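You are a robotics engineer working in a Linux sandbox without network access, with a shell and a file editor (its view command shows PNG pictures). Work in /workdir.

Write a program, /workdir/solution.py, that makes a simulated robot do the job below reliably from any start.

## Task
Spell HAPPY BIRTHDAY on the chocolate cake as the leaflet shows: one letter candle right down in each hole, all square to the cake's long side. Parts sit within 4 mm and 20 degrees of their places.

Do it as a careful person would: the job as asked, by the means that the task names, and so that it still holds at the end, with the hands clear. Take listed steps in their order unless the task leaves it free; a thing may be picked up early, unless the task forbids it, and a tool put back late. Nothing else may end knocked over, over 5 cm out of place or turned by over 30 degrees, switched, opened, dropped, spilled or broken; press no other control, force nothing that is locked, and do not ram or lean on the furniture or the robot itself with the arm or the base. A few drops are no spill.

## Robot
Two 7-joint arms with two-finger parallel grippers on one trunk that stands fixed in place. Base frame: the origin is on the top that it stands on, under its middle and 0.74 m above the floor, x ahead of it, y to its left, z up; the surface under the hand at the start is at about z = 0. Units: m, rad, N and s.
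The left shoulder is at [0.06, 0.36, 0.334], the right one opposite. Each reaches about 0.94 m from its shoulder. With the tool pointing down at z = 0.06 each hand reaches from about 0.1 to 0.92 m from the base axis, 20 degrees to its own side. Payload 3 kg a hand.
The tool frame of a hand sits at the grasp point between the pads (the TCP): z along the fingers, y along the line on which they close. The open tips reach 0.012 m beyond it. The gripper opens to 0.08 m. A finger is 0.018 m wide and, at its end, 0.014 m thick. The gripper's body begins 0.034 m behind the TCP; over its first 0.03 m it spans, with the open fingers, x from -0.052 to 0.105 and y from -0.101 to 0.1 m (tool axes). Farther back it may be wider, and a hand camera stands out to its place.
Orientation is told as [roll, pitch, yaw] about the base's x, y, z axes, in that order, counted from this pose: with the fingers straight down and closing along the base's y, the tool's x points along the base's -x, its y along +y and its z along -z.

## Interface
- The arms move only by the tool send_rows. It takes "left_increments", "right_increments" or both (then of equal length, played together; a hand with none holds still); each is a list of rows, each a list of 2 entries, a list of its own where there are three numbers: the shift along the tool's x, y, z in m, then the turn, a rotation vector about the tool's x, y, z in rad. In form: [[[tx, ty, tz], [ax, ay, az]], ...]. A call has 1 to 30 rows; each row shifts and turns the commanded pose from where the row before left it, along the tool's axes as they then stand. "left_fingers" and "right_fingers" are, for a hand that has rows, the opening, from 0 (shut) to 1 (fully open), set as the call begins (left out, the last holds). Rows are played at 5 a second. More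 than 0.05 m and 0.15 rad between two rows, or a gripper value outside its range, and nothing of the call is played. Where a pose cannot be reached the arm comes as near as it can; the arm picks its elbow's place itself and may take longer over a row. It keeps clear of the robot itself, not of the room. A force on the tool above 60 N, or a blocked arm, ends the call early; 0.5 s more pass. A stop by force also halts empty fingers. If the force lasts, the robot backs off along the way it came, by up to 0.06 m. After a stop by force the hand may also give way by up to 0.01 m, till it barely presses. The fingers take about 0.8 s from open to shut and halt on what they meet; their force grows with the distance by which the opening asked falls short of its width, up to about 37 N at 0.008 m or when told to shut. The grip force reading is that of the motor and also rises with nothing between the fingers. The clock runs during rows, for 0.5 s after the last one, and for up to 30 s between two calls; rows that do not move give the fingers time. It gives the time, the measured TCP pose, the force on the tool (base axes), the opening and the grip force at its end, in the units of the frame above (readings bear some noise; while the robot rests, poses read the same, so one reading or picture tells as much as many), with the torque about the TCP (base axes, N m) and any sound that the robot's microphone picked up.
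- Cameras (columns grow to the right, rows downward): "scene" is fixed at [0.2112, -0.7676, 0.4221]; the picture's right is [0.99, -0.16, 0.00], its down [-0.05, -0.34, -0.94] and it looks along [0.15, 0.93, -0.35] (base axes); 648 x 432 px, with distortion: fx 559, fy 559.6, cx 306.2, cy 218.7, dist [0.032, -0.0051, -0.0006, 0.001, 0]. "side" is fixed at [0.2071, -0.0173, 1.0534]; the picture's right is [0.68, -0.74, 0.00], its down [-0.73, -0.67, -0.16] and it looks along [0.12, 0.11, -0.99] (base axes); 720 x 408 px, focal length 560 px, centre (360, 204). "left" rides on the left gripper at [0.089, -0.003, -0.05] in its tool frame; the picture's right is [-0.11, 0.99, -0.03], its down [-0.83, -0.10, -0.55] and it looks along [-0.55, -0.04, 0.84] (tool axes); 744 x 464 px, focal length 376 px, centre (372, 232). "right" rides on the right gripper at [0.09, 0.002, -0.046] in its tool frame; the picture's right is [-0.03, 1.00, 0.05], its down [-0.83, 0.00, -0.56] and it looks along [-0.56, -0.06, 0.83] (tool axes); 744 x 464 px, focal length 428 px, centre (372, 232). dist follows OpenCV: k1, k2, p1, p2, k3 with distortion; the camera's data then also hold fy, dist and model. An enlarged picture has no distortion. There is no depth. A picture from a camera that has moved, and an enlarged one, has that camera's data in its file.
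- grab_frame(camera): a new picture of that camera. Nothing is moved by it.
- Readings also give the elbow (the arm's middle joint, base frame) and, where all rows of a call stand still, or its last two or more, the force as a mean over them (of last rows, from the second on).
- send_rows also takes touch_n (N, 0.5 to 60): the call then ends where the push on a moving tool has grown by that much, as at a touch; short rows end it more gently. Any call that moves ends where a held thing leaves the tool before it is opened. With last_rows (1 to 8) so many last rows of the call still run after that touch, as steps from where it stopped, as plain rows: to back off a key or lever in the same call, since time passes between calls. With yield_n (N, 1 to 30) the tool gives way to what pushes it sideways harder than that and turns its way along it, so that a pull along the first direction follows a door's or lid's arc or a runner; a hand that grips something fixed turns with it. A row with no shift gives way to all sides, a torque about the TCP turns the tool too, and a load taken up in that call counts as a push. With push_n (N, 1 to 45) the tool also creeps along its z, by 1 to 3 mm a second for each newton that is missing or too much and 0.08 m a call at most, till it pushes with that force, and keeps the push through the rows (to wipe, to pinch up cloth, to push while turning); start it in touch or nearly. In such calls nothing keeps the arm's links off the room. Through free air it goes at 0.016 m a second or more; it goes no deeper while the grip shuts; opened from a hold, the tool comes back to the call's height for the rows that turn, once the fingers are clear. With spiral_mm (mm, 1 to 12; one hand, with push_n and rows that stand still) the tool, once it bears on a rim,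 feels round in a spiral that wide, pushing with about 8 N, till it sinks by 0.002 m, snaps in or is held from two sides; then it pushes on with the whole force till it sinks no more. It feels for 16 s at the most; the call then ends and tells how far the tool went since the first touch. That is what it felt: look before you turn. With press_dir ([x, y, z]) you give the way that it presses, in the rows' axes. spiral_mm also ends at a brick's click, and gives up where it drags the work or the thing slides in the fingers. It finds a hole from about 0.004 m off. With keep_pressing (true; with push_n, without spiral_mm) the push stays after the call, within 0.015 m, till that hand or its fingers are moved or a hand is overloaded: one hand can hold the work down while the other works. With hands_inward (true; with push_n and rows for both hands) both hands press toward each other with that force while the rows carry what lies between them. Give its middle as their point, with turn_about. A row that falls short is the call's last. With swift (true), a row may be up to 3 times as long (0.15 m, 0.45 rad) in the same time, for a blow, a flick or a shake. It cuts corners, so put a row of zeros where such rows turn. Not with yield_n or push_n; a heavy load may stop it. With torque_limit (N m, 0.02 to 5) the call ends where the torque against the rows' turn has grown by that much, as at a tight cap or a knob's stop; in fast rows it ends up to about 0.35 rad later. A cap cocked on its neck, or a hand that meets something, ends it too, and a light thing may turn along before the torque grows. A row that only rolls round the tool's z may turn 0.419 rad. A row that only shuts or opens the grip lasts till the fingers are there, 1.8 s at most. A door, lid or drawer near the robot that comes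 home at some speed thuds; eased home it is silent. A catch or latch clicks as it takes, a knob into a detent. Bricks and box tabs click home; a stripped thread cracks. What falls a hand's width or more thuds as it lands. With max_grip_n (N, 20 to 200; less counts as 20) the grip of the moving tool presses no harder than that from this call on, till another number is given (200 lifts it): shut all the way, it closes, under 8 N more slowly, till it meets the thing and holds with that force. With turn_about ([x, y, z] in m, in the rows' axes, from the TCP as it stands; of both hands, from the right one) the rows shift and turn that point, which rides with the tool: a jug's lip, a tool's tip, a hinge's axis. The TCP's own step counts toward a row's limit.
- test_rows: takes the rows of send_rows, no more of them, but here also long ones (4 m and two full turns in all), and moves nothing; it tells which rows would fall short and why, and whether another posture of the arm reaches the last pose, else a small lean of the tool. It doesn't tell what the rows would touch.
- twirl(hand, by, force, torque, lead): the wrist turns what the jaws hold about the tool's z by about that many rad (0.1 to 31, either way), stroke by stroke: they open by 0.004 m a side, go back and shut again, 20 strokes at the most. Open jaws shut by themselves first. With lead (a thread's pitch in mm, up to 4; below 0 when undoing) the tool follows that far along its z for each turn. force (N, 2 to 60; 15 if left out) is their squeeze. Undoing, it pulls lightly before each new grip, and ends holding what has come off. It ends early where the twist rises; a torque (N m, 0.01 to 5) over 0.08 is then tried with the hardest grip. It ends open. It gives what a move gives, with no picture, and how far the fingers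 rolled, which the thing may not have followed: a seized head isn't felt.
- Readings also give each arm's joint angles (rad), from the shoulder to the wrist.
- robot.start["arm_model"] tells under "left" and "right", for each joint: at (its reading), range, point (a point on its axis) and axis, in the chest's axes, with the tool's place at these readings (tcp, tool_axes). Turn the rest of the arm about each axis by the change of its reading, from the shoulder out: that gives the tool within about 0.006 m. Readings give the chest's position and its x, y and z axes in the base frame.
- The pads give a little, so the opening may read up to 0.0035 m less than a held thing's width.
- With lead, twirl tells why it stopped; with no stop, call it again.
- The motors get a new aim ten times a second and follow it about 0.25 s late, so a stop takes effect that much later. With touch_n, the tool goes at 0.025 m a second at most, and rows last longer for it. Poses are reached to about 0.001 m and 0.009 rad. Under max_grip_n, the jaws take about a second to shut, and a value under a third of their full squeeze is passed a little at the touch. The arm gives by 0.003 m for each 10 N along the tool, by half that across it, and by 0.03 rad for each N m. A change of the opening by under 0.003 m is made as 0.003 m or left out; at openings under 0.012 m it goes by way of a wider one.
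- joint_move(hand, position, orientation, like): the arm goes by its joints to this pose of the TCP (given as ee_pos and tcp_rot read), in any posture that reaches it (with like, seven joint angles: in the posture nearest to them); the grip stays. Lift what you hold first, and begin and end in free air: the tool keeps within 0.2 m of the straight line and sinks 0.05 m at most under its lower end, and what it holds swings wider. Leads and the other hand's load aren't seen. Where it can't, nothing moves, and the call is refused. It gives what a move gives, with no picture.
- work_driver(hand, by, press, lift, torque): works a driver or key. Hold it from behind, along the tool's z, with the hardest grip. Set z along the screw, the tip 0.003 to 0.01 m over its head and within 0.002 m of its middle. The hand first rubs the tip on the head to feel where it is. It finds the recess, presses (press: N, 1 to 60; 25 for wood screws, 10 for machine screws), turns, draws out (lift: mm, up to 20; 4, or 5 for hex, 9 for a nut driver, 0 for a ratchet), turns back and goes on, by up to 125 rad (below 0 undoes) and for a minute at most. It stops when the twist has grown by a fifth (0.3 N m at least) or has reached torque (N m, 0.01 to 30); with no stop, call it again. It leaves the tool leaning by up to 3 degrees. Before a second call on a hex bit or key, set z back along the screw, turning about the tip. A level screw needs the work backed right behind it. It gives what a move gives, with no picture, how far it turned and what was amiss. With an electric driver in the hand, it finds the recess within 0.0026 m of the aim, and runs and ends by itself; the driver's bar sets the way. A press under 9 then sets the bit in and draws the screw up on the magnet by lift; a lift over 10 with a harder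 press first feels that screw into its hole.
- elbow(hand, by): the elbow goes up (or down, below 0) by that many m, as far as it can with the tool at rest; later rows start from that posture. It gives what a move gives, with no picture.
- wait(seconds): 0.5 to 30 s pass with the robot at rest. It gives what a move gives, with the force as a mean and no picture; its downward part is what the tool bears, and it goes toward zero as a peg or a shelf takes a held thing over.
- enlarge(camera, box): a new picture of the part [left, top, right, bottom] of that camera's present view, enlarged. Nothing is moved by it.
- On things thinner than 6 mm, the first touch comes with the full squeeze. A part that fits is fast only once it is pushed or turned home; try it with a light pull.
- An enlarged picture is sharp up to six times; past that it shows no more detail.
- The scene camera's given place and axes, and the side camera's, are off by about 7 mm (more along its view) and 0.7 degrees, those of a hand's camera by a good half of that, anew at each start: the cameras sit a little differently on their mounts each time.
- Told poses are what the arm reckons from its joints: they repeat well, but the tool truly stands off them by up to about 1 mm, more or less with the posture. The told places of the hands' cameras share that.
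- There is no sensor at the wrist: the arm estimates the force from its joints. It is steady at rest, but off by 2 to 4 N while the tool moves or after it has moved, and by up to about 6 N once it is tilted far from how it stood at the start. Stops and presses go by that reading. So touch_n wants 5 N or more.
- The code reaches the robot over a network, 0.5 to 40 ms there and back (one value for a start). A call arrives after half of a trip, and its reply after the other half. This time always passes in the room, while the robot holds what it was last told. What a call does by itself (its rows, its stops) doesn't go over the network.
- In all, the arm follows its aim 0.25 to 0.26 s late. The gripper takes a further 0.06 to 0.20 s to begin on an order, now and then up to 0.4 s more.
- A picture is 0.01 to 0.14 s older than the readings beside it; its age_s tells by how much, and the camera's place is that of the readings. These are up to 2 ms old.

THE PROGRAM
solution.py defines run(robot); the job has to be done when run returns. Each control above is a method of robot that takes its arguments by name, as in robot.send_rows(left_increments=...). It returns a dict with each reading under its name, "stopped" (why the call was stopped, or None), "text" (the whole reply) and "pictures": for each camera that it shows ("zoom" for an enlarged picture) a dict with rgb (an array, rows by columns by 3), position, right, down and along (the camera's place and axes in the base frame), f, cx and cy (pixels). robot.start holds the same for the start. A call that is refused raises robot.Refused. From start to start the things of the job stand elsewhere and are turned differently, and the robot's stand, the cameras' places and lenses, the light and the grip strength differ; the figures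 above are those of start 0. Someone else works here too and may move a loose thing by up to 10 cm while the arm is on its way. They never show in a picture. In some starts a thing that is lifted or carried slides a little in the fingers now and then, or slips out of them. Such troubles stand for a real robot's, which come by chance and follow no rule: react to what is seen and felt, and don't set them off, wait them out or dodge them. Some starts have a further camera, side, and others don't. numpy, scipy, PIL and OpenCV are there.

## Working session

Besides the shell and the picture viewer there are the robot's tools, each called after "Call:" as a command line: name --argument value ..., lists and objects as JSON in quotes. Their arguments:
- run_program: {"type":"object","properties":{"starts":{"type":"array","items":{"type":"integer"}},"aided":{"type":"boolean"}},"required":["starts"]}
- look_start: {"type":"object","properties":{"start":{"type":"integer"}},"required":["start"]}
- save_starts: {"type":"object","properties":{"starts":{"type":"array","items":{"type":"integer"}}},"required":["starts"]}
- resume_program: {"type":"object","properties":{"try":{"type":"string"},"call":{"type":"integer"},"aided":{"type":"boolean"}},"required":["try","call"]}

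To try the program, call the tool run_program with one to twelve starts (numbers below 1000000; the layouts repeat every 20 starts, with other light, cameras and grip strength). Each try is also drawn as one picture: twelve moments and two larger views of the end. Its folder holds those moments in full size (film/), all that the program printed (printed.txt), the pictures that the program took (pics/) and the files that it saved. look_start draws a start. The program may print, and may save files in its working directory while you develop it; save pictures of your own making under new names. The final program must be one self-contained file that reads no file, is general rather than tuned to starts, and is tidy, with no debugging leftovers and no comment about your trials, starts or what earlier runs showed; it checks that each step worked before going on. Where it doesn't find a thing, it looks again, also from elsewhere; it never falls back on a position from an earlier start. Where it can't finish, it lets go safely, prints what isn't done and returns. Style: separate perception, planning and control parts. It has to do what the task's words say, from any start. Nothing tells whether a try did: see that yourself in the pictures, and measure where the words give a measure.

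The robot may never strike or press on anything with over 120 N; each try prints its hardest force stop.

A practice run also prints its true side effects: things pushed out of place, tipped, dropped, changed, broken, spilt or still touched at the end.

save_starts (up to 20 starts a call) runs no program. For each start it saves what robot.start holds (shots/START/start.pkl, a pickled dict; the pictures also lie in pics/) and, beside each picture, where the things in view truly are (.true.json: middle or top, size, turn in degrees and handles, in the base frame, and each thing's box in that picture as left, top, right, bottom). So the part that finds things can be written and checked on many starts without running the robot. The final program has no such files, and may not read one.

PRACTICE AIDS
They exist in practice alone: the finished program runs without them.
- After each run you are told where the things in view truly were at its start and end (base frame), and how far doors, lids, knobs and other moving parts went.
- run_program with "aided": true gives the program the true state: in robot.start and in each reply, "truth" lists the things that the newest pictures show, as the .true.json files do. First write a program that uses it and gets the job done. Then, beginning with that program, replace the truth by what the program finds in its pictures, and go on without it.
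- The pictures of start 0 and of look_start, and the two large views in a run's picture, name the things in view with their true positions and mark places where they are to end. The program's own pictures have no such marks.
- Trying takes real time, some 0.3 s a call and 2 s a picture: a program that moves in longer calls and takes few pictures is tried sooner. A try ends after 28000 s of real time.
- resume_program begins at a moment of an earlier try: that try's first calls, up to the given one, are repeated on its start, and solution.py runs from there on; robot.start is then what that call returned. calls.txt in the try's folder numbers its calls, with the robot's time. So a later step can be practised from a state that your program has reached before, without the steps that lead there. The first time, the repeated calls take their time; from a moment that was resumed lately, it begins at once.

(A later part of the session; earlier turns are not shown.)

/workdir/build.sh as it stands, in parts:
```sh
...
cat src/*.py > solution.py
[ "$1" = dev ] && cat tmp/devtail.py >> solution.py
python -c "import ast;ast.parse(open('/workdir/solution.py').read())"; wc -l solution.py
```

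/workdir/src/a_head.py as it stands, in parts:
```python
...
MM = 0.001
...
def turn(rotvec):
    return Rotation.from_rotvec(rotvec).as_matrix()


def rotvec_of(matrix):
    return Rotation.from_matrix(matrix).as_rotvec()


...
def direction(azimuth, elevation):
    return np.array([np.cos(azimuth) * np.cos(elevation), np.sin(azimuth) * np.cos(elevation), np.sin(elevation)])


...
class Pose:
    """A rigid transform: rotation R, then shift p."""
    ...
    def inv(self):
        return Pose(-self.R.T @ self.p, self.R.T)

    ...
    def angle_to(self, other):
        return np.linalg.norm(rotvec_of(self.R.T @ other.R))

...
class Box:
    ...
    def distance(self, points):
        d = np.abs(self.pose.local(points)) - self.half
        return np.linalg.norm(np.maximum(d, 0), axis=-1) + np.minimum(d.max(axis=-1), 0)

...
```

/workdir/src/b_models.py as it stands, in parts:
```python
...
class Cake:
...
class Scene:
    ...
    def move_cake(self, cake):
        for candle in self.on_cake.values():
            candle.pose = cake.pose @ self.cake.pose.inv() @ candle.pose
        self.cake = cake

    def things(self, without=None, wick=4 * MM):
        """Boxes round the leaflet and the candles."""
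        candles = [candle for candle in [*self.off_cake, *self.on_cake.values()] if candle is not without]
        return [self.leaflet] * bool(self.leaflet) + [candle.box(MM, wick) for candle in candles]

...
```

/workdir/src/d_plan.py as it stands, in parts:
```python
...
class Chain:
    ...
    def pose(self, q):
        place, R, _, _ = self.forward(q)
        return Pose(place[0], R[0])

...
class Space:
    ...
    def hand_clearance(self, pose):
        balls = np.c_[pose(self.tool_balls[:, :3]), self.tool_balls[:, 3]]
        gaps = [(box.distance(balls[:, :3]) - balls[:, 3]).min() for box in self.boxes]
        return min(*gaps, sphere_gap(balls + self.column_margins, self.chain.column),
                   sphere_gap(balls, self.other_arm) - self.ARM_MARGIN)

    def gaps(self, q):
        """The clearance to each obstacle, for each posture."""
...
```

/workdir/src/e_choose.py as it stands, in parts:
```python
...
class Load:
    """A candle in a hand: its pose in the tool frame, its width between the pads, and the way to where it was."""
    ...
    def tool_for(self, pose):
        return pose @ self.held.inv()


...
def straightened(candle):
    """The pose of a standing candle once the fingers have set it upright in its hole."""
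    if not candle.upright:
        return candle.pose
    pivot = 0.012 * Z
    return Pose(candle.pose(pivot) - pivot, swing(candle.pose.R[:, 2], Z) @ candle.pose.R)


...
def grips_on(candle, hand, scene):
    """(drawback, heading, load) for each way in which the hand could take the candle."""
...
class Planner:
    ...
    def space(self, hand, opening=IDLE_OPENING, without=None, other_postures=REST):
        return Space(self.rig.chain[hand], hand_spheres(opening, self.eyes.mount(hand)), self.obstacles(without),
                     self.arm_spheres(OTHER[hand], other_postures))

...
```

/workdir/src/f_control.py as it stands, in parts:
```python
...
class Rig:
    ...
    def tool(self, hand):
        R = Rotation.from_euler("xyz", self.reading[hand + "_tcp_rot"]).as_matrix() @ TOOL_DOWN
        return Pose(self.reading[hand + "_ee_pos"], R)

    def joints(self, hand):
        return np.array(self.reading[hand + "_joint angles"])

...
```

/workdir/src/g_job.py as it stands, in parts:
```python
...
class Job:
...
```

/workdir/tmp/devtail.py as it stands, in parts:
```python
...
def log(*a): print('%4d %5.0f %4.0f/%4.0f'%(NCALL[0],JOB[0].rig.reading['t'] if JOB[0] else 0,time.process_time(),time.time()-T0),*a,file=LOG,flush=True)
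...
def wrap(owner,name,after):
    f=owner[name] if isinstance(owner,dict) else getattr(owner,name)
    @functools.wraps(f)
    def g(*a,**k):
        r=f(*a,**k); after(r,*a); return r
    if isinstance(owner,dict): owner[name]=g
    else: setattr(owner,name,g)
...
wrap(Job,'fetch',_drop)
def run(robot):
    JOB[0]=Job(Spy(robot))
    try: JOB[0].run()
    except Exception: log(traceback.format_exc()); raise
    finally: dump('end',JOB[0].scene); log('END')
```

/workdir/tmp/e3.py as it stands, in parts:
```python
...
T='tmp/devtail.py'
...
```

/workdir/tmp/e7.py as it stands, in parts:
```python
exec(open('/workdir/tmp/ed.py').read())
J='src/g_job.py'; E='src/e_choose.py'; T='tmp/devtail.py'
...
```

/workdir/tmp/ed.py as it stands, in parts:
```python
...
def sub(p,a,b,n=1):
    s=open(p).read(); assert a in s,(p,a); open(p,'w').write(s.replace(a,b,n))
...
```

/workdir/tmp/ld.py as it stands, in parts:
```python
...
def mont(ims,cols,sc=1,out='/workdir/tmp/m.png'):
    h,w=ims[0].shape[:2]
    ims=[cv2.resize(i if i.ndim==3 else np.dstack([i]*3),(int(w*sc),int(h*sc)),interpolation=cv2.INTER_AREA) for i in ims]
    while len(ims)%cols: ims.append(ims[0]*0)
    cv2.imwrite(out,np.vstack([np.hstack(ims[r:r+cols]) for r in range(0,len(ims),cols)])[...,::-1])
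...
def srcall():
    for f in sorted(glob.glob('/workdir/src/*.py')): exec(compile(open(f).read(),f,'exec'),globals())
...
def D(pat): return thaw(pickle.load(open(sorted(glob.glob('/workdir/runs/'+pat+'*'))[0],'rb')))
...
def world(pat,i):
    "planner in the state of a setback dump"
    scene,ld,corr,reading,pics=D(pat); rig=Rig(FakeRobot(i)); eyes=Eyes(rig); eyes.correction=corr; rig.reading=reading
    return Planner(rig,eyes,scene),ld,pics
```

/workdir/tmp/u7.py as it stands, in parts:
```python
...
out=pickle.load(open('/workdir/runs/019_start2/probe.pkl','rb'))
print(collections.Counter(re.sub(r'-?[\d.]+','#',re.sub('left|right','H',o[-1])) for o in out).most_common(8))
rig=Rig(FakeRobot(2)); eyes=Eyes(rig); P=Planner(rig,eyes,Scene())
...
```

```bash
cd /workdir; sed -n 62,162p src/e_choose.py; F='s/ +/ /g; s/^ ?([0-9]+) [0-9]+ [0-9]+\/ ?[0-9]+/\1/; s/array//g'; sed -E "$F" runs/031_start218/log.txt | awk '$1>=255 && $1<=400' | cut -c1-200 | grep -v "views\|find_cake" | head -40
```

```text
    seat: Pose = None
    own_view: bool = False      # whether the holding hand's camera sees the hovering spike and the ring


def straightened(candle):
    """The pose of a standing candle once the fingers have set it upright in its hole."""
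    if not candle.upright:
        return candle.pose
    pivot = 0.012 * Z
    return Pose(candle.pose(pivot) - pivot, swing(candle.pose.R[:, 2], Z) @ candle.pose.R)


def grip_on(candle, hand, heading, tilt):
    """The load that a grip gives. The tilt leans the hand about the pads' axis, and raises its camera."""
    shape, R = candle.shape, turn(np.radians(heading) * Z) @ TOOL_DOWN @ turn(np.radians(tilt) * Y)
    if heading in FACES:
        return Load(hand, candle, Pose((shape.length - GRIP_DEPTH[shape.letter]) * Z, R).inv(), 2 * shape.half_thickness)
    widest = shape.corners[shape.corners[:, 0] > shape.corners[:, 0].max() - 0.4 * MM, 2].max()
    point = min(widest, shape.length - max(10, 18 * np.cos(np.radians(tilt))) * MM) * Z
    return Load(hand, candle, Pose(point - 7 * MM * R[:, 2], R).inv(), 2 * shape.half_width)


def grip_on_spike(candle, hand):
    """The load that a lying candle gives when it is taken from above by its spike, its letter away from the camera."""
    along = unit(candle.pose.R[:, 2] * (X + Y))
    tool = Pose(candle.pose(13 * MM * Z) + 7.5 * MM * Z, np.c_[-along, np.cross(Z, along), -Z])
    return Load(hand, candle, tool.inv() @ candle.pose, 2 * SPIKE_RADIUS * candle.shape.scale)


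def off_the_ground(load, scene):
    """The grip on a lying candle, raised as far as the fingertips need."""
    tool = load.tool_for(load.candle.pose)
    tips = tool(list(product((-9 * MM, 9 * MM), (-load.opening / 2, load.opening / 2), [12 * MM])))
    rise = np.clip((scene.ground(tips) - tips)[:, 2].max() + 0.8 * MM, 0, 8 * MM)
    return replace(load, held=tool.shifted(rise * Z).inv() @ load.candle.pose)


def grips_on(candle, hand, scene):
    """(drawback, heading, load) for each way in which the hand could take the candle."""
    grips = [(drawback + 5 * (heading in EDGES and candle.letter in FRAIL_EDGES), heading, grip_on(candle, hand, heading, tilt))
             for drawback, headings, tilt in (UPRIGHT_GRIPS if candle.upright else FALLEN_GRIPS) for heading in headings]
    if candle.upright:
        return grips
    level = [grip for grip in grips if abs(grip[2].tool_for(candle.pose).R[2, 1]) < 0.4]
    return [(drawback, heading, off_the_ground(load, scene)) for drawback, heading, load in [(0, None, grip_on_spike(candle, hand))] + level]


class Planner:
    """Chooses views, grips and ways from the robot's state and the scene. It moves nothing."""

    def __init__(self, rig, eyes, scene):
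        self.rig, self.eyes, self.scene = rig, eyes, scene
        self.tried = Counter()      # choices that were made before cost more, so that a new attempt differs

    # ----- free space

    def walls(self):
        """Bounds that the arms keep within: one wall stands behind the leaflet, and one left of the stands."""
        left = max((stand.pose.p[1] + stand.half.max() + 0.12 for stand in self.scene.stands), default=0)
        walls = [Box.between(Pose(), [x, max(left, y), -1], [2, 2, 2]) for x, y in ((-1, 0.51), (0.3, 0.45))]
        leaflet = self.scene.leaflet
        if not leaflet:
            return walls + [Box.between(Pose(), [0.6, -2, -1], [2, 2, 2])]
        top = Pose(leaflet.pose(leaflet.half[1] * Y), swing(X, leaflet.pose.R[:, 2] * [-1, -1, 0]))
        return walls + [Box.between(top @ Pose(R=turn(angle * Z)), [0, -2, -1], [2, 2, 2]) for angle in (-0.14, 0.14)]

    def obstacles(self, without):
        scene, room = self.scene, [TRUNK] + self.walls() + self.eyes.fixed_cameras
        if not scene.leaflet:
            return room + [Box.between(Pose(), [0.2, -1, -1], [1, 1, 0.29])]
        table = Box.between(Pose(), [-1, -1, -1], [1, 1, scene.cake.table_height])
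        skimming = without and not without.upright      # down at a lying candle, the gripper's body just clears the standing ones
        return room + [table] + scene.supports() + scene.things(without, -4 * MM if skimming else 4 * MM)

    def arm_spheres(self, hand, postures):
        chain = self.rig.chain[hand]
        parts = chain.spheres(postures, hand_spheres(IDLE_OPENING, self.eyes.mount(hand)))
        return np.vstack([chain.column] + [part.reshape(-1, 4) for part in parts])

    def space(self, hand, opening=IDLE_OPENING, without=None, other_postures=REST):
        return Space(self.rig.chain[hand], hand_spheres(opening, self.eyes.mount(hand)), self.obstacles(without),
                     self.arm_spheres(OTHER[hand], other_postures))

    def low_zone(self):
        """Up to here a candle on the cake could reach, wherever the cake is."""
        top = self.scene.cake.pose.p[2] if self.scene.cake else WORK_CENTRE[2]
        return Box.between(Pose(), [-1, -1, -1], [1, 1, top + 0.05])

    def route(self, hand, posture, load):
        space = self.space(hand, self.rig.width(hand), other_postures=self.rig.joints(OTHER[hand]))
        space.boxes.append(self.low_zone())
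        if load and load.hand == hand:
            balls = np.c_[load.held(np.outer([-0.006, 0.015, 0.046], Z)), [0.008, 0.01, 0.018]]
            space = Space(space.chain, np.vstack([space.tool_balls, balls]), space.boxes, space.other_arm)
        return space.path(self.rig.joints(hand), posture)

    def ways_up(self, hand):
        """Ways from the tool's pose into free air, the best first; none if it is there."""
        aim = self.rig.aim[hand]
        rise = (self.scene.cake.pose.p[2] + FREE_HEIGHT if self.scene.leaflet else 0.36) - aim.p[2]
        return [[aim.shifted(min(LIFT, share * rise) * Z), aim.shifted(share * rise * Z + ahead * X)]
255 seated B sup 0.87 [] tip [0.1 0. 0.5] mid [-1.1 0.8 0.5] rot [-1.1 -1.7 -0.5] 
255 PICK 6 I right [ 0.474 -0.359 0.004] w 8 tilt 0.0 1.06 [ 0.002 -0.143 0.002 2.669 0.001 0.616 -1.92 ]
261 confirm I sup 0.96 [] tip [ 0. -1.5 0.1] mid [-0.3 -1.8 0.1] rot [ 0.3 -0.4 0.3] 
263 confirm I sup 0.85 [] tip [-1.8 0.1 0.1] mid [-1.8 0.2 0.1] rot [-0.2 -0.1 1.4] 
266 SETBACK Setback the fingers didn't close on the I [([ 0.148, -0.702, 0. , 2.002, 0.002, 1.497, -0.002]), ([-0.009, 0.293, 0.012, 2.66 , 0.002, 0.185, -1.95 ])]
270 PICK 6 I right [ 0.472 -0.357 0.004] w 8 tilt 24.0 0.98 [-0.061 -0.048 -0.054 2.528 0.461 0.924 0.744]
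274 confirm I sup 0.37 [] tip [-1.4 -4.5 0.3] mid [-1.4 0.7 -0. ] rot [-7. 0.1 2.2] 
274 SETBACK Surprise the I is no longer where it was [([ 0.148, -0.702, 0. , 2.002, 0.002, 1.497, -0.002]), ([-0.169, -0.049, 0.052, 2.531, 0.473, 0.923, 0.735])]
290 cake [359.681 51.509 60.718] -74.1 0.931 [([0., 0., 0.]), ([0., 0., 0.])]
290 leaflet (([0.598, 0.015, 0.134]), ([0.219, 0.158, 0.011]))
290 stands [(([0.315, 0.346, 0.011]), ([0.096, 0.104, 0.012])), (([ 0.387, -0.326, 0.011]), ([0.095, 0.085, 0.012]))] [ 0.21 -0.262]
317 candles 7 of 7 Y[319. 350.] A[375. 281.] T[387. 335.] H[330. 405.] R[ 304. -301.] I[ 473. -357.] D[ 435. -252.]
317 PICK 6 I right [ 0.473 -0.357 0.005] w 8 tilt 0.0 0.94 [ 0.018 -0.143 -0.011 2.669 -0.003 0.616 -0.413]
320 confirm I sup 0.86 [] tip [ 2.2 0.3 -0.2] mid [ 2. 0.3 -0.2] rot [-0.1 -0.3 0.7] 
322 confirm I sup 0.90 [] tip [ 0. -0.5 -0.1] mid [-0.1 -0.9 -0.1] rot [ 0.4 -0.1 1.5] 
325 send_ [ 0.471 -0.357 0.084] 0.0084 [-0.5, 0.0, -2.7] []
326 send_ [ 0.474 -0.356 0.186] 0.0084 [-0.1, 0.6, -2.3] []
327 joint [ 0.478 -0.116 0.189] 0.0084 [-0.7, 0.6, -0.6] []
328 joint [0.334 0.116 0.181] 0.0084 [-0.4, 0.7, -1.7] []
328 hole 6 True top [ 1.079 0.216 -0.031 2.213 0.016 0.712 -0.815] watch [ 0.131 -0.151 -0.067 2.667 0.74 1.022 -2.572] [-0.168 0.173 0.105]
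332 rings right 1 of 1 [ 1.3 1.1 -0. ] [-1.9 2.1 0.6]
332 locate_held I sup 0.81 [0.97] tip [ 4.2 -0.7 6.9] mid [ 2.9 -1. 6.9] rot [ 0.3 -1.7 0.4] 
333 send_ [0.334 0.117 0.112] 0.0084 [0.5, -1.0, 0.1] []
334 rings right 1 of 1 [ 0.9 0.8 -0.2] [-0.9 1.1 0.1]
335 rings left 3 of 2 [-0.5 -0.4 0.8] [ 0.8 -3.2 0.8]
335 locate_held I sup 0.69 [0.89 0.94] tip [-1.1 -1. 0.6] mid [-3.9 -1. 0.5] rot [ 0. -3.8 0.3] 
337 send_ [0.313 0.108 0.107] 0.0084 [-0.8, -0.1, -1.7] []
338 send_ [0.314 0.108 0.102] 0.0084 [0.1, -0.9, -0.8] []
339 send_ [0.314 0.108 0.094] 0.0084 [0.1, 0.8, -2.0] []
341 send_ [0.314 0.107 0.08 ] 0.0084 [0.5, -0.5, -0.8] []
345 seated I sup 0.91 [] tip [ 1.3 -0. 0.5] mid [ 1.1 -0.6 0.5] rot [ 0.8 -0.3 -0.4] 
345 PICK 7 R left [ 0.304 -0.301 0.005] w 8 tilt 0.0 1.25 [ 0.818 0.693 0.503 1.533 -0.371 1.012 0.149]
352 confirm R sup 0.95 [] tip [-0.9 0.2 0.1] mid [-0.8 0.2 0.1] rot [0. 0.2 0.1] 
354 confirm R sup 0.90 [] tip [ 0.9 -0.3 0. ] mid [ 0.9 -0.3 0. ] rot [-0. 0.1 -0.4] 
357 send_ [ 0.303 -0.3 0.088] 0.0084 [-0.5, -0.3, 0.8] []
358 send_ [ 0.303 -0.3 0.185] 0.0084 [0.8, -0.9, 1.9] []
359 joint [ 0.349 -0.139 0.191] 0.0084 [1.5, -0.8, 2.5] []
360 joint [0.353 0.051 0.185] 0.0084 [2.3, -0.8, 2.4] []
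360 hole 7 True top [ 0.71 -0.11 0.103 2.632 0.016 0.618 -0.49 ] watch [ 0.259 -0.1 0.197 2.461 0.545 0.907 -1.996] [0.277 0.07 0.173]
363 rings left 3 of 3 [0.2 0. 0. ] [ 0. -0.1 1. ]
```

```bash
cd /workdir; ls runs/031_start218/pics | awk -F_ '$1>=0' | sed -n '1,400p' | grep png | tr '\n' ' ' | cut -c1-1500; sed -n 260,275p runs/031_start218/calls.txt | cut -c1-200
```

```text
000_left.png 000_right.png 000_scene.png 000_side.png 012_left.png 014_left.png 018_right.png 020_right.png 022_right.png 026_right.png 030_right.png 034_right.png 036_right.png 044_left.png 047_left.png 051_left.png 053_left.png 057_zoom.png 063_zoom.png 066_zoom.png 073_zoom.png 077_zoom.png 082_zoom.png 087_zoom.png 089_zoom.png 100_zoom.png 103_zoom.png 104_zoom.png 109_zoom.png 114_zoom.png 115_zoom.png 125_zoom.png 127_zoom.png 138_left.png 140_left.png 141_zoom.png 143_left.png 144_zoom.png 150_zoom.png 154_zoom.png 155_zoom.png 161_zoom.png 163_zoom.png 174_zoom.png 176_zoom.png 177_zoom.png 182_zoom.png 187_zoom.png 188_zoom.png 196_zoom.png 198_zoom.png 209_zoom.png 211_zoom.png 212_zoom.png 218_zoom.png 222_zoom.png 223_zoom.png 230_zoom.png 232_zoom.png 245_zoom.png 248_zoom.png 249_zoom.png 254_zoom.png 258_zoom.png 259_zoom.png 268_zoom.png 270_zoom.png 280_zoom.png 282_zoom.png 283_zoom.png 288_zoom.png 292_zoom.png 293_zoom.png 300_zoom.png 302_zoom.png 314_zoom.png 318_left.png 320_left.png 322_left.png 326_right.png 328_right.png 330_right.png 335_zoom.png 341_zoom.png 343_zoom.png 350_zoom.png 353_zoom.png 359_zoom.png 363_zoom.png 365_zoom.png 375_zoom.png 377_zoom.png 378_zoom.png 384_zoom.png 388_zoom.png 389_zoom.png 396_zoom.png 398_zoom.png 408_left.png 410_zoom.png 411_zoom.png 413_zoom.png 414_zoom.png 419_zoom.png 423_zoom.png 424_zoom.png 432_zoom.png 434_zoom.png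 444_left.png 446_left.png 447_zoom.png 453_zoom.png 457_zoom.png 458_zoom.png 465_zo
260 428.0 s test_rows
261 428.0 s enlarge
262 430.3 s send_rows
263 430.3 s enlarge
264 432.8 s send_rows
265 435.1 s send_rows
266 436.6 s send_rows
267 437.9 s send_rows
268 439.2 s send_rows
269 439.2 s test_rows
270 443.3 s send_rows
271 449.1 s joint_move
272 451.6 s joint_move
273 451.6 s test_rows
274 451.6 s enlarge
275 453.3 s send_rows
```

```bash
cd /workdir; cat > tmp/q.py <<'EOF'
exec(open('/workdir/tmp/ld.py').read()); srcall()
ims=[]
for n in ('0261','0263','0274','0320','0322'):
    c,p,*_=D(f'031_start218/d{n}_confirm'); ims.append(p.rgb[::-1,::-1])
c,t,P,*_=D('031_start218/d0335_locate'); ims.append(P[1].rgb[::-1,::-1])
mont(ims,3,0.7)
EOF
python tmp/q.py
```

```text
(no output)
```

View /workdir/tmp/m.png

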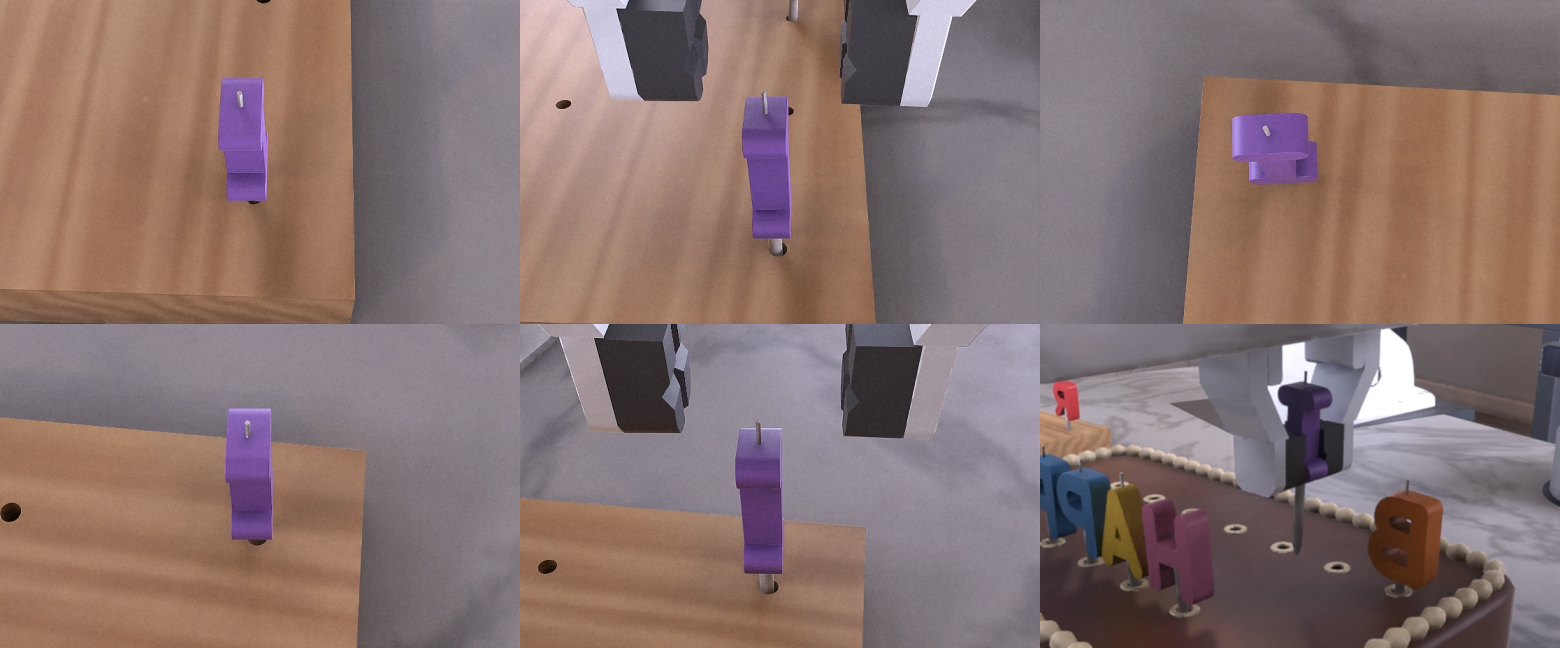

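```bash
cd /workdir; grep -h SETBACK runs/02[5-7]*/log.txt runs/031*/log.txt --exclude-dir=031_start208 | sed -E 's/^.*SETBACK //; s/ \[array.*//; s/left|right/X/g; s/row [0-9]+/row/' | cut -c1-90 | sort | uniq -c | sort -rn; for f in runs/026* runs/031*; do echo -n "$(basename $f):$(grep -c '^Setback' $f/printed.txt) "; done; cat tmp/v1.py
```

```text
     22 Refusal the X arm refused a move: it found no way there; nothing moved
     21 OutOfView too few views were within reach
     15 Surprise no I was found within reach
      8 Setback the X arm fell short: stopped in row (X hand): the force on the tool changed by as
      7 Refusal the X arm found no clear way
      5 Setback the X arm fell short: out of reach
      4 Setback the spike of the Y doesn't show clearly
      4 Setback the spike of the H doesn't show clearly
      3 Surprise no P was found within reach
      3 Surprise no A was found within reach
      3 Setback the X arm can't get down to the R
      2 Surprise the P is no longer where it was
      2 Setback the X arm fell short: stopped in row (X hand): the arm was blocked (arm near the r
      2 Setback the X arm can't get down to the I
      1 Surprise the I is no longer where it was
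      1 Surprise the A isn't in its hole
      1 Surprise the A is no longer where it was
      1 Surprise no R was found within reach
      1 Setback the spike of the P doesn't show clearly
      1 Setback the fingers didn't close on the I
      1 Setback the X arm fell short: stopped in row (X hand): the held thing X the tool; the comm
      1 Setback the X arm fell short: stopped in row (X hand): the force on the tool passed its li
      1 Setback the X arm can't get down to the H
026_start100:0 026_start101:0 026_start102:1 026_start103:0 026_start104:0 026_start105:0 026_start106:22 026_start115:0 026_start116:1 026_start117:0 026_start118:4 026_start119:0 031_start106:0 031_start123:0 031_start202:1 031_start207:0 031_start208:24 031_start209:8 031_start210:0 031_start211:1 031_start212:0 031_start213:0 031_start214:0 031_start218:2 exec(open('/workdir/tmp/ld.py').read()); srcall()
def truescene(i):
    T=things(i); c=[t for t in T if 'cake' in t['name']][0]; s=c['size'][0]/0.2962
    z0=c['foot_top_z'][0]; sc=Scene(Cake(Pose([*c['centre'][:2],z0+CAKE_HEIGHT*s],turn(Z*np.radians(c['yaw']))),s))
    l=[t for t in T if 'leaflet' in t['name']][0]; R=turn(Z*np.radians(l['yaw']))@turn(X*np.radians(60))
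    sc.leaflet=Box(Pose(np.array(l['centre'])+0.012*R[:,2]*[1,1,0],R),np.array([0.218,0.158,0.011]))
    for t in T:
        if 'letter' in t['name']:
            sh=Shape(t['name'][7].upper(),s); sc.off_cake.append(Candle(sh,Pose(np.array(t['centre'])-sh.length/2*Z,turn(Z*np.radians(t['yaw']))),np.array(COLOURS[sh.letter])))
    for sg in (1,-1):
        P=np.array([k.pose.p[:2] for k in sc.off_cake if k.pose.p[1]*sg>0],np.float32); m,sz,a=cv2.minAreaRect(P)
        sc.stands.append(Box(Pose([*m,z0+0.013*s],turn(Z*np.radians(a))),np.array([0.105,0.105,0.013])*s))
    return sc
def plan(i):
    rig=Rig(FakeRobot(i)); eyes=Eyes(rig); sc=truescene(i); P=Planner(rig,eyes,sc); rig.reading=dict(rig.reading)
    for h in HANDS: rig.reading[h+'_joint angles']=REST
    t0=time.time(); out='%2d(%d) '%(i,len(sc.off_cake))
    out+=''.join(str(len(P.views_around(HANDS,st.pose.p+0.03*Z,3,((58,0.3),(58,0.4),(45,0.5))))) for st in sc.stands)
    hole=0
    while hole<13:
        P.tried.clear()
        try: ld=P.picking(hole)
        except Setback: out+=' !!'+GREETING[hole]; hole+=1; continue
        sc.remove(ld.candle); pl=P.placing(ld,hole,ld.source.posture); tilt=round(np.degrees(angle_between(ld.held.R[:,2],-Z)))
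        out+=' %s%s%s%s%s:%.0f'%(GREETING[hole],ld.hand[0],'E'*int(ld.width>0.012),tilt or '','' if pl.own_view else 'b',ld.source.cost+pl.cost)
        ld.candle.pose=pl.seat; sc.on_cake[pl.hole]=ld.candle
        if pl.hole==hole: sc.done.add(hole); hole+=1
        else: out+='>%d'%pl.hole
    return out+' %.0fs'%(time.time()-t0)
if __name__=='__main__':
    from multiprocessing import Pool
    with Pool(2) as p:
        for r in p.imap(plan,list(map(int,sys.argv[1:])) or range(20)): print(r,flush=True)
```

```bash
cd /workdir; F='s/ +/ /g; s/^ ?([0-9]+) [0-9]+ [0-9]+\/ ?[0-9]+/\1/; s/array//g'; sed -E "$F" runs/031_start209/log.txt | awk '($1>=96 && $1<=150) || ($1>=341 && $1<=345) || ($1>=396 && $1<=470)' | cut -c1-170 | grep -v "views\|find_cake\|rings\|joint\|leaflet" | head -70
```

```text
96 seated H sup 0.94 [] tip [-0.5 0.3 1.1] mid [-0.5 1.3 1.1] rot [-1.2 0. 0.8] 
96 PICK 1 A right [ 0.255 -0.372 0.004] w 27 tilt 24.0 3.0 [ 1.03 -1.395 -1.235 2.922 -0.909 1.768 -2.343]
103 confirm A sup 0.96 [] tip [ 0.2 -0.1 0.1] mid [ 0.1 -0.7 0.1] rot [ 0.6 -0. -0. ] 
105 confirm A sup 0.82 [] tip [-0. -1.6 0.3] mid [-0. -1.4 0.3] rot [-0.1 -0. -1.2] 
106 SETBACK Setback the right arm fell short: out of reach [([ 0.145, -0.702, 0.002, 2. , 0.003, 1.497, -0.005]), ([ 1.166, -0.283, -1.431, 3.03 , -0.618, 0.682, -2.787])
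108 PICK 1 A left [0.399 0.121 0.005] w 9 tilt 0.0 0.76 [ 0.601 -0.16 0.013 2.664 0.004 0.638 -1.043]
114 confirm A sup 0.94 [] tip [-0.1 -1.1 0. ] mid [-0.1 -1. 0. ] rot [-0. -0. -0.] 
116 confirm A sup 0.93 [] tip [ 0.5 0.2 -0. ] mid [ 0.3 0.2 -0. ] rot [-0.1 -0.2 -0. ] 
119 send_ [0.397 0.122 0.095] 0.0094 [-0.5, 0.9, -1.6] []
120 send_ [0.398 0.122 0.193] 0.0094 [-1.4, -0.4, -1.1] []
121 hole 1 True top [ 0.941 0.145 0.105 2.255 -0.028 0.744 -0.559] watch [ 1.175 -0.548 -0.941 2.579 -0.037 0.993 -1.996] [0.184 0.184 0.211]
125 locate_held A sup 0.94 [0.9] tip [-0.2 0.2 0.7] mid [-0.8 0. 0.7] rot [ 0.2 -0.6 -0.1] 
126 send_ [ 0.33 -0.101 0.129] 0.0094 [-0.5, 1.7, 0.3] []
128 locate_held A sup 0.68 [0.88 0.94] tip [ 1.1 0.2 -0.1] mid [-1.4 0. -0.2] rot [ 0.3 -3. -0.7] 
130 send_ [ 0.355 -0.065 0.127] 0.0094 [-1.9, 2.2, -0.1] []
131 send_ [ 0.354 -0.065 0.121] 0.0094 [-1.5, 0.1, 0.8] []
132 send_ [ 0.354 -0.065 0.113] 0.0094 [-0.6, -0.7, 0.0] []
134 send_ [ 0.354 -0.065 0.096] 0.0094 [-0.2, 1.8, 0.3] []
138 seated A sup 0.88 [] tip [0.1 0.3 1.1] mid [1.7 0.5 1.1] rot [-0.2 2. 1.7] 
138 PICK 2 P right [0.321 0.13 0.005] w 9 tilt 0.0 0.99 [ 0.899 0.214 0.186 2.185 -0.058 0.747 -3.321]
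145 confirm P sup 0.86 [] tip [ 0.2 -0.5 0. ] mid [ 0.1 -0.2 0. ] rot [-0.3 -0.1 -0.5] 
147 confirm P sup 0.95 [] tip [0.1 0.3 0. ] mid [0.3 0.1 0. ] rot [0.3 0.2 0.1] 
150 send_ [0.32 0.131 0.096] 0.0094 [-1.0, -0.6, 1.5] []
341 confirm R sup 0.94 [] tip [ 0. -1.9 0.1] mid [-0.1 -1.3 0.1] rot [-0.8 -0.2 0.3] 
343 confirm R sup 0.72 [] tip [-0.4 -0. 0.4] mid [-0.3 -0.6 0.4] rot [0.7 0. 0.2] 
344 SETBACK Setback the left arm fell short: out of reach [([ 0.892, 1.248, 0.742, 0.988, -0.173, 1.311, -1.941]), ([ 0.15 , -0.698, 0. , 2. , 0.002, 1.499, -0.002])]
396 confirm R sup 0.94 [] tip [-0.2 -2.2 0. ] mid [-0.1 -1.9 0. ] rot [-0.4 0. 0.2] 
398 confirm R sup 0.75 [] tip [-0.1 0.1 0.3] mid [-0. -0.5 0.3] rot [0.7 0. 0.2] 
399 SETBACK Setback the left arm fell short: out of reach [([ 0.894, 1.239, 0.73 , 0.998, -0.157, 1.304, -1.951]), ([ 0.15 , -0.702, 0. , 2.002, 0.002, 1.497, -0.003])]
401 SETBACK Surprise no R was found within reach [([ 0.864, 1.087, 0.78 , 1.009, -0.119, 1.431, -1.89 ]), ([ 0.15 , -0.702, 0. , 2.002, 0.002, 1.497, -0.003])]
416 cake [319.733 -92.689 67.807] -92.9 1.0489 [([0., 0., 0.]), ([0., 0., 0.])]
416 stands [(([0.326, 0.192, 0.011]), ([0.102, 0.118, 0.014])), (([ 0.248, -0.426, 0.011]), ([0.101, 0.108, 0.014]))] [ 0.21 -0.251]
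438 candles 6 of 6 Y[328. 193.] T[406. 184.] A[ 254. -372.] R[ 176. -364.] H[ 327. -443.] D[ 333. -380.]
438 PICK 7 R left [ 0.176 -0.364 0.004] w 26 tilt 34.0 5.78 [ 0.874 1.16 0.795 0.857 -0.166 1.53 -1.917]
446 confirm R sup 0.94 [] tip [-0.1 -1.9 0.1] mid [-0.4 -2. 0.1] rot [ 0.1 -0.3 0.4] 
448 confirm R sup 0.76 [] tip [-0.2 0.4 0.4] mid [-0.2 -0.1 0.4] rot [0.7 0.1 0. ] 
451 send_ [ 0.179 -0.364 0.1 ] 0.0257 [-2.5, 1.1, -2.1] []
452 send_ [ 0.21 -0.364 0.193] 0.0257 [-1.9, 2.4, -0.2] []
454 hole 12 True top [ 0.876 0.794 0.412 1.237 -0.199 1.758 -2.951] watch [-0.713 -1.017 -0.466 2.794 0.099 1.567 -2.226] [ 0.435 -0.117 0.268]
457 locate_held R sup 0.79 [0.8] tip [ 0.2 0.4 -0.2] mid [-0.4 1.1 -0.2] rot [-0.8 -0.8 -0.6] 
458 send_ [ 0.305 -0.206 0.135] 0.0257 [-2.4, 2.0, 0.0] []
460 locate_held R sup 0.82 [0.87 0.64] tip [0.4 0.3 0.1] mid [-0.6 1. 0.1] rot [-0.8 -1.2 -0.4] 
462 send_ [ 0.281 -0.204 0.132] 0.0257 [-0.7, 1.3, -1.0] []
463 send_ [ 0.281 -0.204 0.126] 0.0257 [-1.6, 1.4, 1.0] []
464 send_ [ 0.281 -0.204 0.118] 0.0257 [-1.3, 0.8, 0.1] []
466 send_ [ 0.281 -0.204 0.101] 0.0257 [-2.3, 0.7, 1.1] []
470 seated R sup 0.90 [] tip [-0. -0.5 0.6] mid [-0.7 1.5 0.5] rot [-2.4 -0.9 0.6] 
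470 PICK 7 R left [ 0.281 -0.201 0.042] w 9 tilt 0.0 1.18 [ 1.164 0.331 0.033 2.005 -0.015 0.806 -1.463]
```

```bash
cd /workdir; cat > tmp/q.py <<'EOF'
exec(open('/workdir/tmp/ld.py').read()); srcall()
for n,h,L in (('0106','right','A'),('0344','left','R'),('0399','left','R')):
    P,ld,pics=world(f'031_start209/d{n}_setback',9)
    print(P.rig.reading['text'][:700]); T=P.rig.tool(h)
    c=min((c for c in P.scene.off_cake),key=lambda c:np.linalg.norm(c.middle-T.p))
    for d,hd,l in grips_on(c,h,P.scene):
        g=l.tool_for(straightened(c))
        if g.angle_to(T)<0.1: print(c.letter,hd,'short (tool axes)',(g.inv()@T).p*1000,'base',(T.p-g.p)*1000,np.degrees(rotvec_of(g.R.T@T.R)),'gaps',P.space(h,l.opening,c).gaps(P.rig.joints(h)).ravel()[-4:]*1000, P.space(h,l.opening,c).hand_clearance(g))
    print('---')
EOF
python tmp/q.py
```

```text
t: 181.9
left_ee_pos: [0.4159, 0.3068, 0.6456]
left_tcp_rot: [-0.002, -0.344, -0.15]
left_ft_force: [0.0, 1.5, -0.1]
left_wrist_torque: [-0.24, 0.11, 0.07]
left_width: 0.0263
left_grip_force: 0.1
left_joint angles: [0.145, -0.702, 0.002, 2.0, 0.003, 1.497, -0.005]
left_elbow: [-0.079, 0.38, 0.6289]
right_ee_pos: [0.2557, -0.3707, 0.0652]
right_tcp_rot: [0.0, -0.421, -3.11]
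right_ft_force: [-0.7, -1.0, 1.0]
right_wrist_torque: [0.24, -0.19, -0.04]
right_width: 0.0428
right_grip_force: 0.1
right_joint angles: [1.166, -0.283, -1.431, 3.03, -0.618, 0.682, -2.787]
right_elbow: [0.1051, -0.4631, 0.641]
right hand out of reach, approached as far as the arm can: row 2 (row 2: the arm would meet the 
A 270 short (tool axes) [ -7.4518  -0.8312 -17.8133] base [ 0.424   0.8383 19.3041] [-0.3538 -0.1215 -0.7923] gaps [ 68.7988  16.9286 157.8819 499.0122] 0.000727024375454027
---
t: 554.2
left_ee_pos: [0.1786, -0.3643, 0.0834]
left_tcp_rot: [-0.002, -0.592, 2.993]
left_ft_force: [-3.3, 0.7, -0.7]
left_wrist_torque: [-0.03, -0.05, 0.05]
left_width: 0.0425
left_grip_force: 0.0
left_joint angles: [0.892, 1.248, 0.742, 0.988, -0.173, 1.311, -1.941]
left_elbow: [0.2169, 0.0769, 0.377]
left hand out of reach, approached as far as the arm can: row 2 (row 2: the arm would meet the robot's body; short by 0.01 m and 0.0 rad)
right_ee_pos: [0.4162, -0.3055, 0.645]
right_tcp_rot: [0.0, -0.34, 0.151]
right_ft_force: [-0.4, -0.3, 3.0]
right_wrist_torque: [0.33, 0.09, -0.36]
right_width: 0.0254
right_grip_force: 0.1
right_joint angles: [0.15, -0.698, 0.0, 2.0, 0.002, 1.499, -0.002]
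R 270 short (tool axes) [-12.7811   0.3941 -19.1418] base [ 0.0481 -0.4058 23.0163] [ 0.0869  0.0809 -0.0411] gaps [540.1195 370.9353 121.235    6.768 ] 0.003928708335401168
---
t: 647.3
left_ee_pos: [0.1785, -0.3643, 0.0831]
left_tcp_rot: [0.005, -0.593, 2.986]
left_ft_force: [-3.7, 1.4, -0.3]
left_wrist_torque: [-0.15, 0.02, 0.0]
left_width: 0.0425
left_grip_force: 0.0
left_joint angles: [0.894, 1.239, 0.73, 0.998, -0.157, 1.304, -1.951]
left_elbow: [0.2171, 0.077, 0.3789]
left hand out of reach, approached as far as the arm can: row 2 (row 2: the arm would meet the robot's body; short by 0.009 m and 0.0 rad)
right_ee_pos: [0.4156, -0.3067, 0.6456]
right_tcp_rot: [0.0, -0.344, 0.152]
right_ft_force: [-0.8, 0.3, 1.7]
right_wrist_torque: [0.17, -0.12, -0.26]
right_width: 0.0254
right_grip_force: 0.0
right_joint angles: [0.15, -0.702, 0.0, 2.002, 0.002, 1.497, -0.003
R 270 short (tool axes) [-12.5942   0.0599 -18.8523] base [ 0.091  -0.0743 22.6719] [-0.0891  0.0229  0.2928] gaps [539.547  370.9579 121.7853   6.4591] 0.0038977740778078362
---
```

```bash
cd /workdir; ls shots; cat > tmp/q.py <<'EOF'
exec(open('/workdir/tmp/ld.py').read()); srcall()
import os
for i in sorted(map(int,os.listdir('shots')),key=lambda i:(i%20,i)):
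    T=[t for t in things(i) if 'letter' in t['name']]
    d=sorted((min(np.hypot(t['centre'][0]-0.06,t['centre'][1]-s*0.36) for s in(1,-1)),t['name'][7],t['yaw'],t['centre']) for t in T)
    if d[0][0]<0.22: print(i,len(T),[(round(x[0],3),*x[1:3]) for x in d[:4]],d[0][3])
EOF
python tmp/q.py; python tmp/v1.py 9 29 49 10 30 50 7 27 8 28 12 32
```

```text
0
1
10
11
12
13
14
15
16
17
18
19
2
20
27
28
29
3
30
32
4
49
5
50
6
7
8
9
0 13 [(np.float64(0.213), 'b', -85.0), (np.float64(0.246), 'r', -87.0), (np.float64(0.277), 'y', -81.0), (np.float64(0.28), 'h', -92.0)] [0.26, 0.288, 0.038]
20 13 [(np.float64(0.213), 'b', -85.0), (np.float64(0.246), 'r', -87.0), (np.float64(0.277), 'y', -81.0), (np.float64(0.28), 'h', -92.0)] [0.26, 0.288, 0.038]
1 13 [(np.float64(0.185), 'r', -92.0), (np.float64(0.241), 'p', -99.0), (np.float64(0.256), 'a', -81.0), (np.float64(0.289), 'b', -88.0)] [0.222, -0.27, 0.029]
2 13 [(np.float64(0.155), 'r', -94.0), (np.float64(0.186), 'b', -83.0), (np.float64(0.208), 'p', -101.0), (np.float64(0.221), 'a', -83.0)] [0.192, -0.278, 0.036]
5 13 [(np.float64(0.202), 'b', -86.0), (np.float64(0.214), 'r', -57.0), (np.float64(0.26), 'h', -93.0), (np.float64(0.261), 'y', -82.0)] [0.247, 0.283, 0.03]
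7 13 [(np.float64(0.196), 'b', -76.0), (np.float64(0.266), 'y', -72.0), (np.float64(0.272), 'p', -90.0), (np.float64(0.274), 'h', -83.0)] [0.255, 0.337, 0.031]
27 13 [(np.float64(0.196), 'b', -76.0), (np.float64(0.266), 'y', -72.0), (np.float64(0.272), 'p', -90.0), (np.float64(0.274), 'h', -83.0)] [0.255, 0.337, 0.031]
8 13 [(np.float64(0.172), 'r', -104.0), (np.float64(0.218), 'p', -111.0), (np.float64(0.232), 'b', -105.0), (np.float64(0.233), 'a', -93.0)] [0.217, -0.29, 0.026]
28 13 [(np.float64(0.172), 'r', -104.0), (np.float64(0.218), 'p', -111.0), (np.float64(0.232), 'b', -105.0), (np.float64(0.233), 'a', -93.0)] [0.217, -0.29, 0.026]
9 13 [(np.float64(0.116), 'r', -99.0), (np.float64(0.193), 'a', -88.0), (np.float64(0.203), 'p', -106.0), (np.float64(0.273), 'd', -84.0)] [0.176, -0.363, 0.037]
29 13 [(np.float64(0.116), 'r', -99.0), (np.float64(0.193), 'a', -88.0), (np.float64(0.203), 'p', -106.0), (np.float64(0.273), 'd', -84.0)] [0.176, -0.363, 0.037]
49 13 [(np.float64(0.116), 'r', -99.0), (np.float64(0.193), 'a', -88.0), (np.float64(0.203), 'p', -106.0), (np.float64(0.273), 'd', -84.0)] [0.176, -0.363, 0.037]
10 13 [(np.float64(0.186), 'b', -96.0), (np.float64(0.24), 'h', -103.0), (np.float64(0.241), 'y', -92.0), (np.float64(0.255), 'p', -110.0)] [0.201, 0.239, 0.032]
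30 13 [(np.float64(0.186), 'b', -96.0), (np.float64(0.24), 'h', -103.0), (np.float64(0.241), 'y', -92.0), (np.float64(0.255), 'p', -110.0)] [0.201, 0.239, 0.032]
50 13 [(np.float64(0.186), 'b', -96.0), (np.float64(0.24), 'h', -103.0), (np.float64(0.241), 'y', -92.0), (np.float64(0.255), 'p', -110.0)] [0.201, 0.239, 0.032]
12 13 [(np.float64(0.176), 'b', -76.0), (np.float64(0.195), 'h', -83.0), (np.float64(0.203), 'r', -90.0), (np.float64(0.208), 'y', -72.0)] [0.195, 0.247, 0.029]
32 13 [(np.float64(0.176), 'b', -76.0), (np.float64(0.195), 'h', -83.0), (np.float64(0.203), 'r', -90.0), (np.float64(0.208), 'y', -72.0)] [0.195, 0.247, 0.029]
13 13 [(np.float64(0.202), 'b', -94.0), (np.float64(0.227), 'r', -56.0), (np.float64(0.276), 'p', -103.0), (np.float64(0.282), 'y', -85.0)] [0.261, 0.339, 0.027]
14 13 [(np.float64(0.188), 'b', -106.0), (np.float64(0.227), 'r', -84.0), (np.float64(0.264), 'p', -119.0), (np.float64(0.269), 'y', -101.0)] [0.234, 0.29, 0.029]
15 13 [(np.float64(0.178), 'b', -110.0), (np.float64(0.194), 'r', -79.0), (np.float64(0.257), 'p', -124.0), (np.float64(0.266), 'p', -86.0)] [0.23, 0.306, 0.033]
17 13 [(np.float64(0.196), 'b', -86.0), (np.float64(0.275), 'p', -102.0), (np.float64(0.282), 'y', -82.0), (np.float64(0.285), 'r', -90.0)] [0.256, 0.353, 0.035]
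18 13 [(np.float64(0.186), 'b', -97.0), (np.float64(0.253), 'r', -74.0), (np.float64(0.255), 'p', -111.0), (np.float64(0.259), 'y', -93.0)] [0.239, 0.311, 0.034]
 9(13) 33 Hr:3 AlE24:9>9 Ar:3 Pr:3 PrE34:7>12 Pl:3 Yl:3 Br:2 Ir:3 RrE60b:9>12 Rl:3 Tl:2 Hr:4 Dl12:3 Ar12:2 Yl12b:3 76s
29(13) 33 Hr:3 AlE24:8>12 Al:3 Pr:3 PrE24:6>10 Pr:3 Yr:3 Br:2 Ir:3 RrE60b:10>12 Rl:3 Tl:2 Hr:4 Dl12:3 Ar12:2 Yl:3 73s
49(13) 33 Hr:3 AlE24:9>9 Ar:3 Pr:3 PrE34:7>12 Pl:3 Yl:3 Br:2 Ir:3 RlE34:10>12 Rl:3 Tr:2 Hr:4 Dl12:4 Ar12:2 Yl:4 73s
10(13) 33 Hr:2 Ar:2 Pr:3 Pr12:3 Yl12:3 Br12:5 Ir:2 Rl:3 Tr:2 Hr:3 Dr:3 Ar12:3 Yrb:5 45s
30(13) 33 Hr:2 Al:3 Pr:3 Pr12:3 Yl12:3 Br12:5 Ir:2 Rl:3 Tr:2 Hr:3 Dr:3 Ar12:3 Yrb:5 44s
50(13) 33 Hr:2 Ar:2 Pr:3 Pr12:3 Yl12:3 Br12:5 Ir:2 Rl:3 Tr:3 Hr:3 Dr12:3 Ar12:3 Yrb:5 46s
 7(13) 33 Hr:2 Al:2 Pr:2 Pr:3 Yl:2 Br36b:6 Ir:3 Rl:3 Tl:2 Hl12:5 Dr:2 Ar:2 Yl36b:4 48s
27(13) 33 Hr:2 Al:2 Pr:2 Pr:3 Yl:3 Br36b:6 Ir12:3 Rl:3 Tl:2 Hl12:5 Dr:2 Ar:2 Yl36b:4 45s
 8(13) 33 Hl12:3 Al12:3 Pr12:3 Pl12:4 Yl:3 Br:3 Ir:4 Rl24b:7 Tr:3 Hr12:3 Dl:3 Al:4 Yl:3 51s
28(13) 33 Hl12:3 Al:3 Pr:3 Pl12:4 Yl:3 Br:2 Ir12:4 Rl24b:6 Tr:3 Hr12:3 Dl:3 Al:4 Yl:3 49s
12(13) 33 HlE34:3 Al:3 Pl:3 Pr:3 Yr:4 Br24b:7 Ir:4 Rl:5 Tr:3 Hl:3 Dl:2 Ar:3 Yr12b:5 50s
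32(13) 33 HlE34:3 Al:3 Pr:3 Pl:3 Yr:4 Br12:6 Ir:3 Rl:5 Tr:3 Hl:3 Dl:2 Ar:3 Yr12b:5 48s
```

```bash
cd /workdir; cat > tmp/e1.py <<'EOF'
exec(open('/workdir/tmp/ed.py').read())
p='src/e_choose.py'
sub(p,'''    return Load(hand, candle, Pose(point - 7 * MM * R[:, 2], R).inv(), 2 * shape.half_width)''',
'''    standoff = (7 * MM + 4.5 * MM * (tilt < 0) * (X + Y)) * R[:, 2]
    return Load(hand, candle, Pose(point - standoff, R).inv(), 2 * shape.half_width)''')
sub('tmp/devtail.py','def run(robot):','''MOVES={1:('cake',0.008),2:('stand',0.012),4:('cake',0.018),5:('stand',0.03),7:('cake',0.05),8:('stand',0.08),10:('cake',0.09),12:('cake',0.025)}
_rg=np.random.default_rng()
def _shove(about,d):
    T=Pose(about+d*direction(_rg.uniform(0,6.28),0),turn(Z*_rg.normal(0,d*1.5)))@Pose(about).inv(); log('MOVE',T(about)-about); return T
def _mvcake(r,j,hole):
    if MOVES.get(hole,'x')[0]=='cake':
        c=j.scene.cake; j.scene.move_cake(Cake(_shove(c.pose.p,MOVES.pop(hole)[1])@c.pose,c.scale))
wrap(Job,'fetch',_mvcake)
_fetch=Job.fetch
def _mvstand(j,hole):
    if MOVES.get(hole,'x')[0]=='stand':
        d=MOVES.pop(hole)[1]
        for s in j.scene.stands:
            T=_shove(s.pose.p,d)
            for c in j.scene.off_cake:
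                if s.distance(c.pose.p)<0.01: c.pose=T@c.pose
            s.pose=T@s.pose
    _fetch(j,hole)
Job.fetch=_mvstand
def run(robot):''')
EOF
python tmp/e1.py; ./build.sh dev; sed -n 1,138p src/a_head.py | grep -n "class Box" -B2 -A12; grep -n "def move_cake" -A12 src/b_models.py; python tmp/v1.py 9 29
```

```text
2239 solution.py
107-
108-@dataclass
109:class Box:
110-    pose: Pose
111-    half: np.ndarray
112-
113-    @staticmethod
114-    def between(frame, low, high):
115-        low, high = np.asarray(low, float), np.asarray(high, float)
116-        return Box(frame @ Pose((low + high) / 2), np.abs(high - low) / 2)
117-
118-    def distance(self, points):
119-        d = np.abs(self.pose.local(points)) - self.half
120-        return np.linalg.norm(np.maximum(d, 0), axis=-1) + np.minimum(d.max(axis=-1), 0)
121-
204:    def move_cake(self, cake):
205-        for candle in self.on_cake.values():
206-            candle.pose = cake.pose @ self.cake.pose.inv() @ candle.pose
207-        self.cake = cake
208-
209-    def things(self, without=None, wick=4 * MM):
210-        """Boxes round the leaflet and the candles."""
211-        candles = [candle for candle in [*self.off_cake, *self.on_cake.values()] if candle is not without]
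212-        return [self.leaflet] * bool(self.leaflet) + [candle.box(MM, wick) for candle in candles]
213-
214-    def supports(self):
215-        """Boxes round the stands and the cake."""
216-        return self.stands + self.cake.parts()
 9(13) 33 Hr:3 AlE24:9>9 Ar:3 Pr:3 PrE34:7>12 Pl:3 Yl:3 Br:2 Ir:3 RrE60b:9>12 Rl:3 Tl:2 Hr:4 Dl12:3 Ar12:2 Yl12b:3 76s
29(13) 33 Hr:3 AlE24:8>12 Al:3 Pr:3 PrE24:6>10 Pr:3 Yr:3 Br:2 Ir:3 RrE60b:10>12 Rl:3 Tl:2 Hr:4 Dl12:3 Ar12:2 Yl:3 72s
```

```bash
cd /workdir; grep -n "^MOVES\|^DROPS\|standoff" solution.py; ls runs | tail -3; python -c "import ast;ast.parse(open('solution.py').read())"
```

```text
1295:    standoff = (7 * MM + 4.5 * MM * (tilt < 0) * (X + Y)) * R[:, 2]
1296:    return Load(hand, candle, Pose(point - standoff, R).inv(), 2 * shape.half_width)
2207:DROPS={}
2216:MOVES={1:('cake',0.008),2:('stand',0.012),4:('cake',0.018),5:('stand',0.03),7:('cake',0.05),8:('stand',0.08),10:('cake',0.09),12:('cake',0.025)}
031_start213
031_start214
031_start218
```

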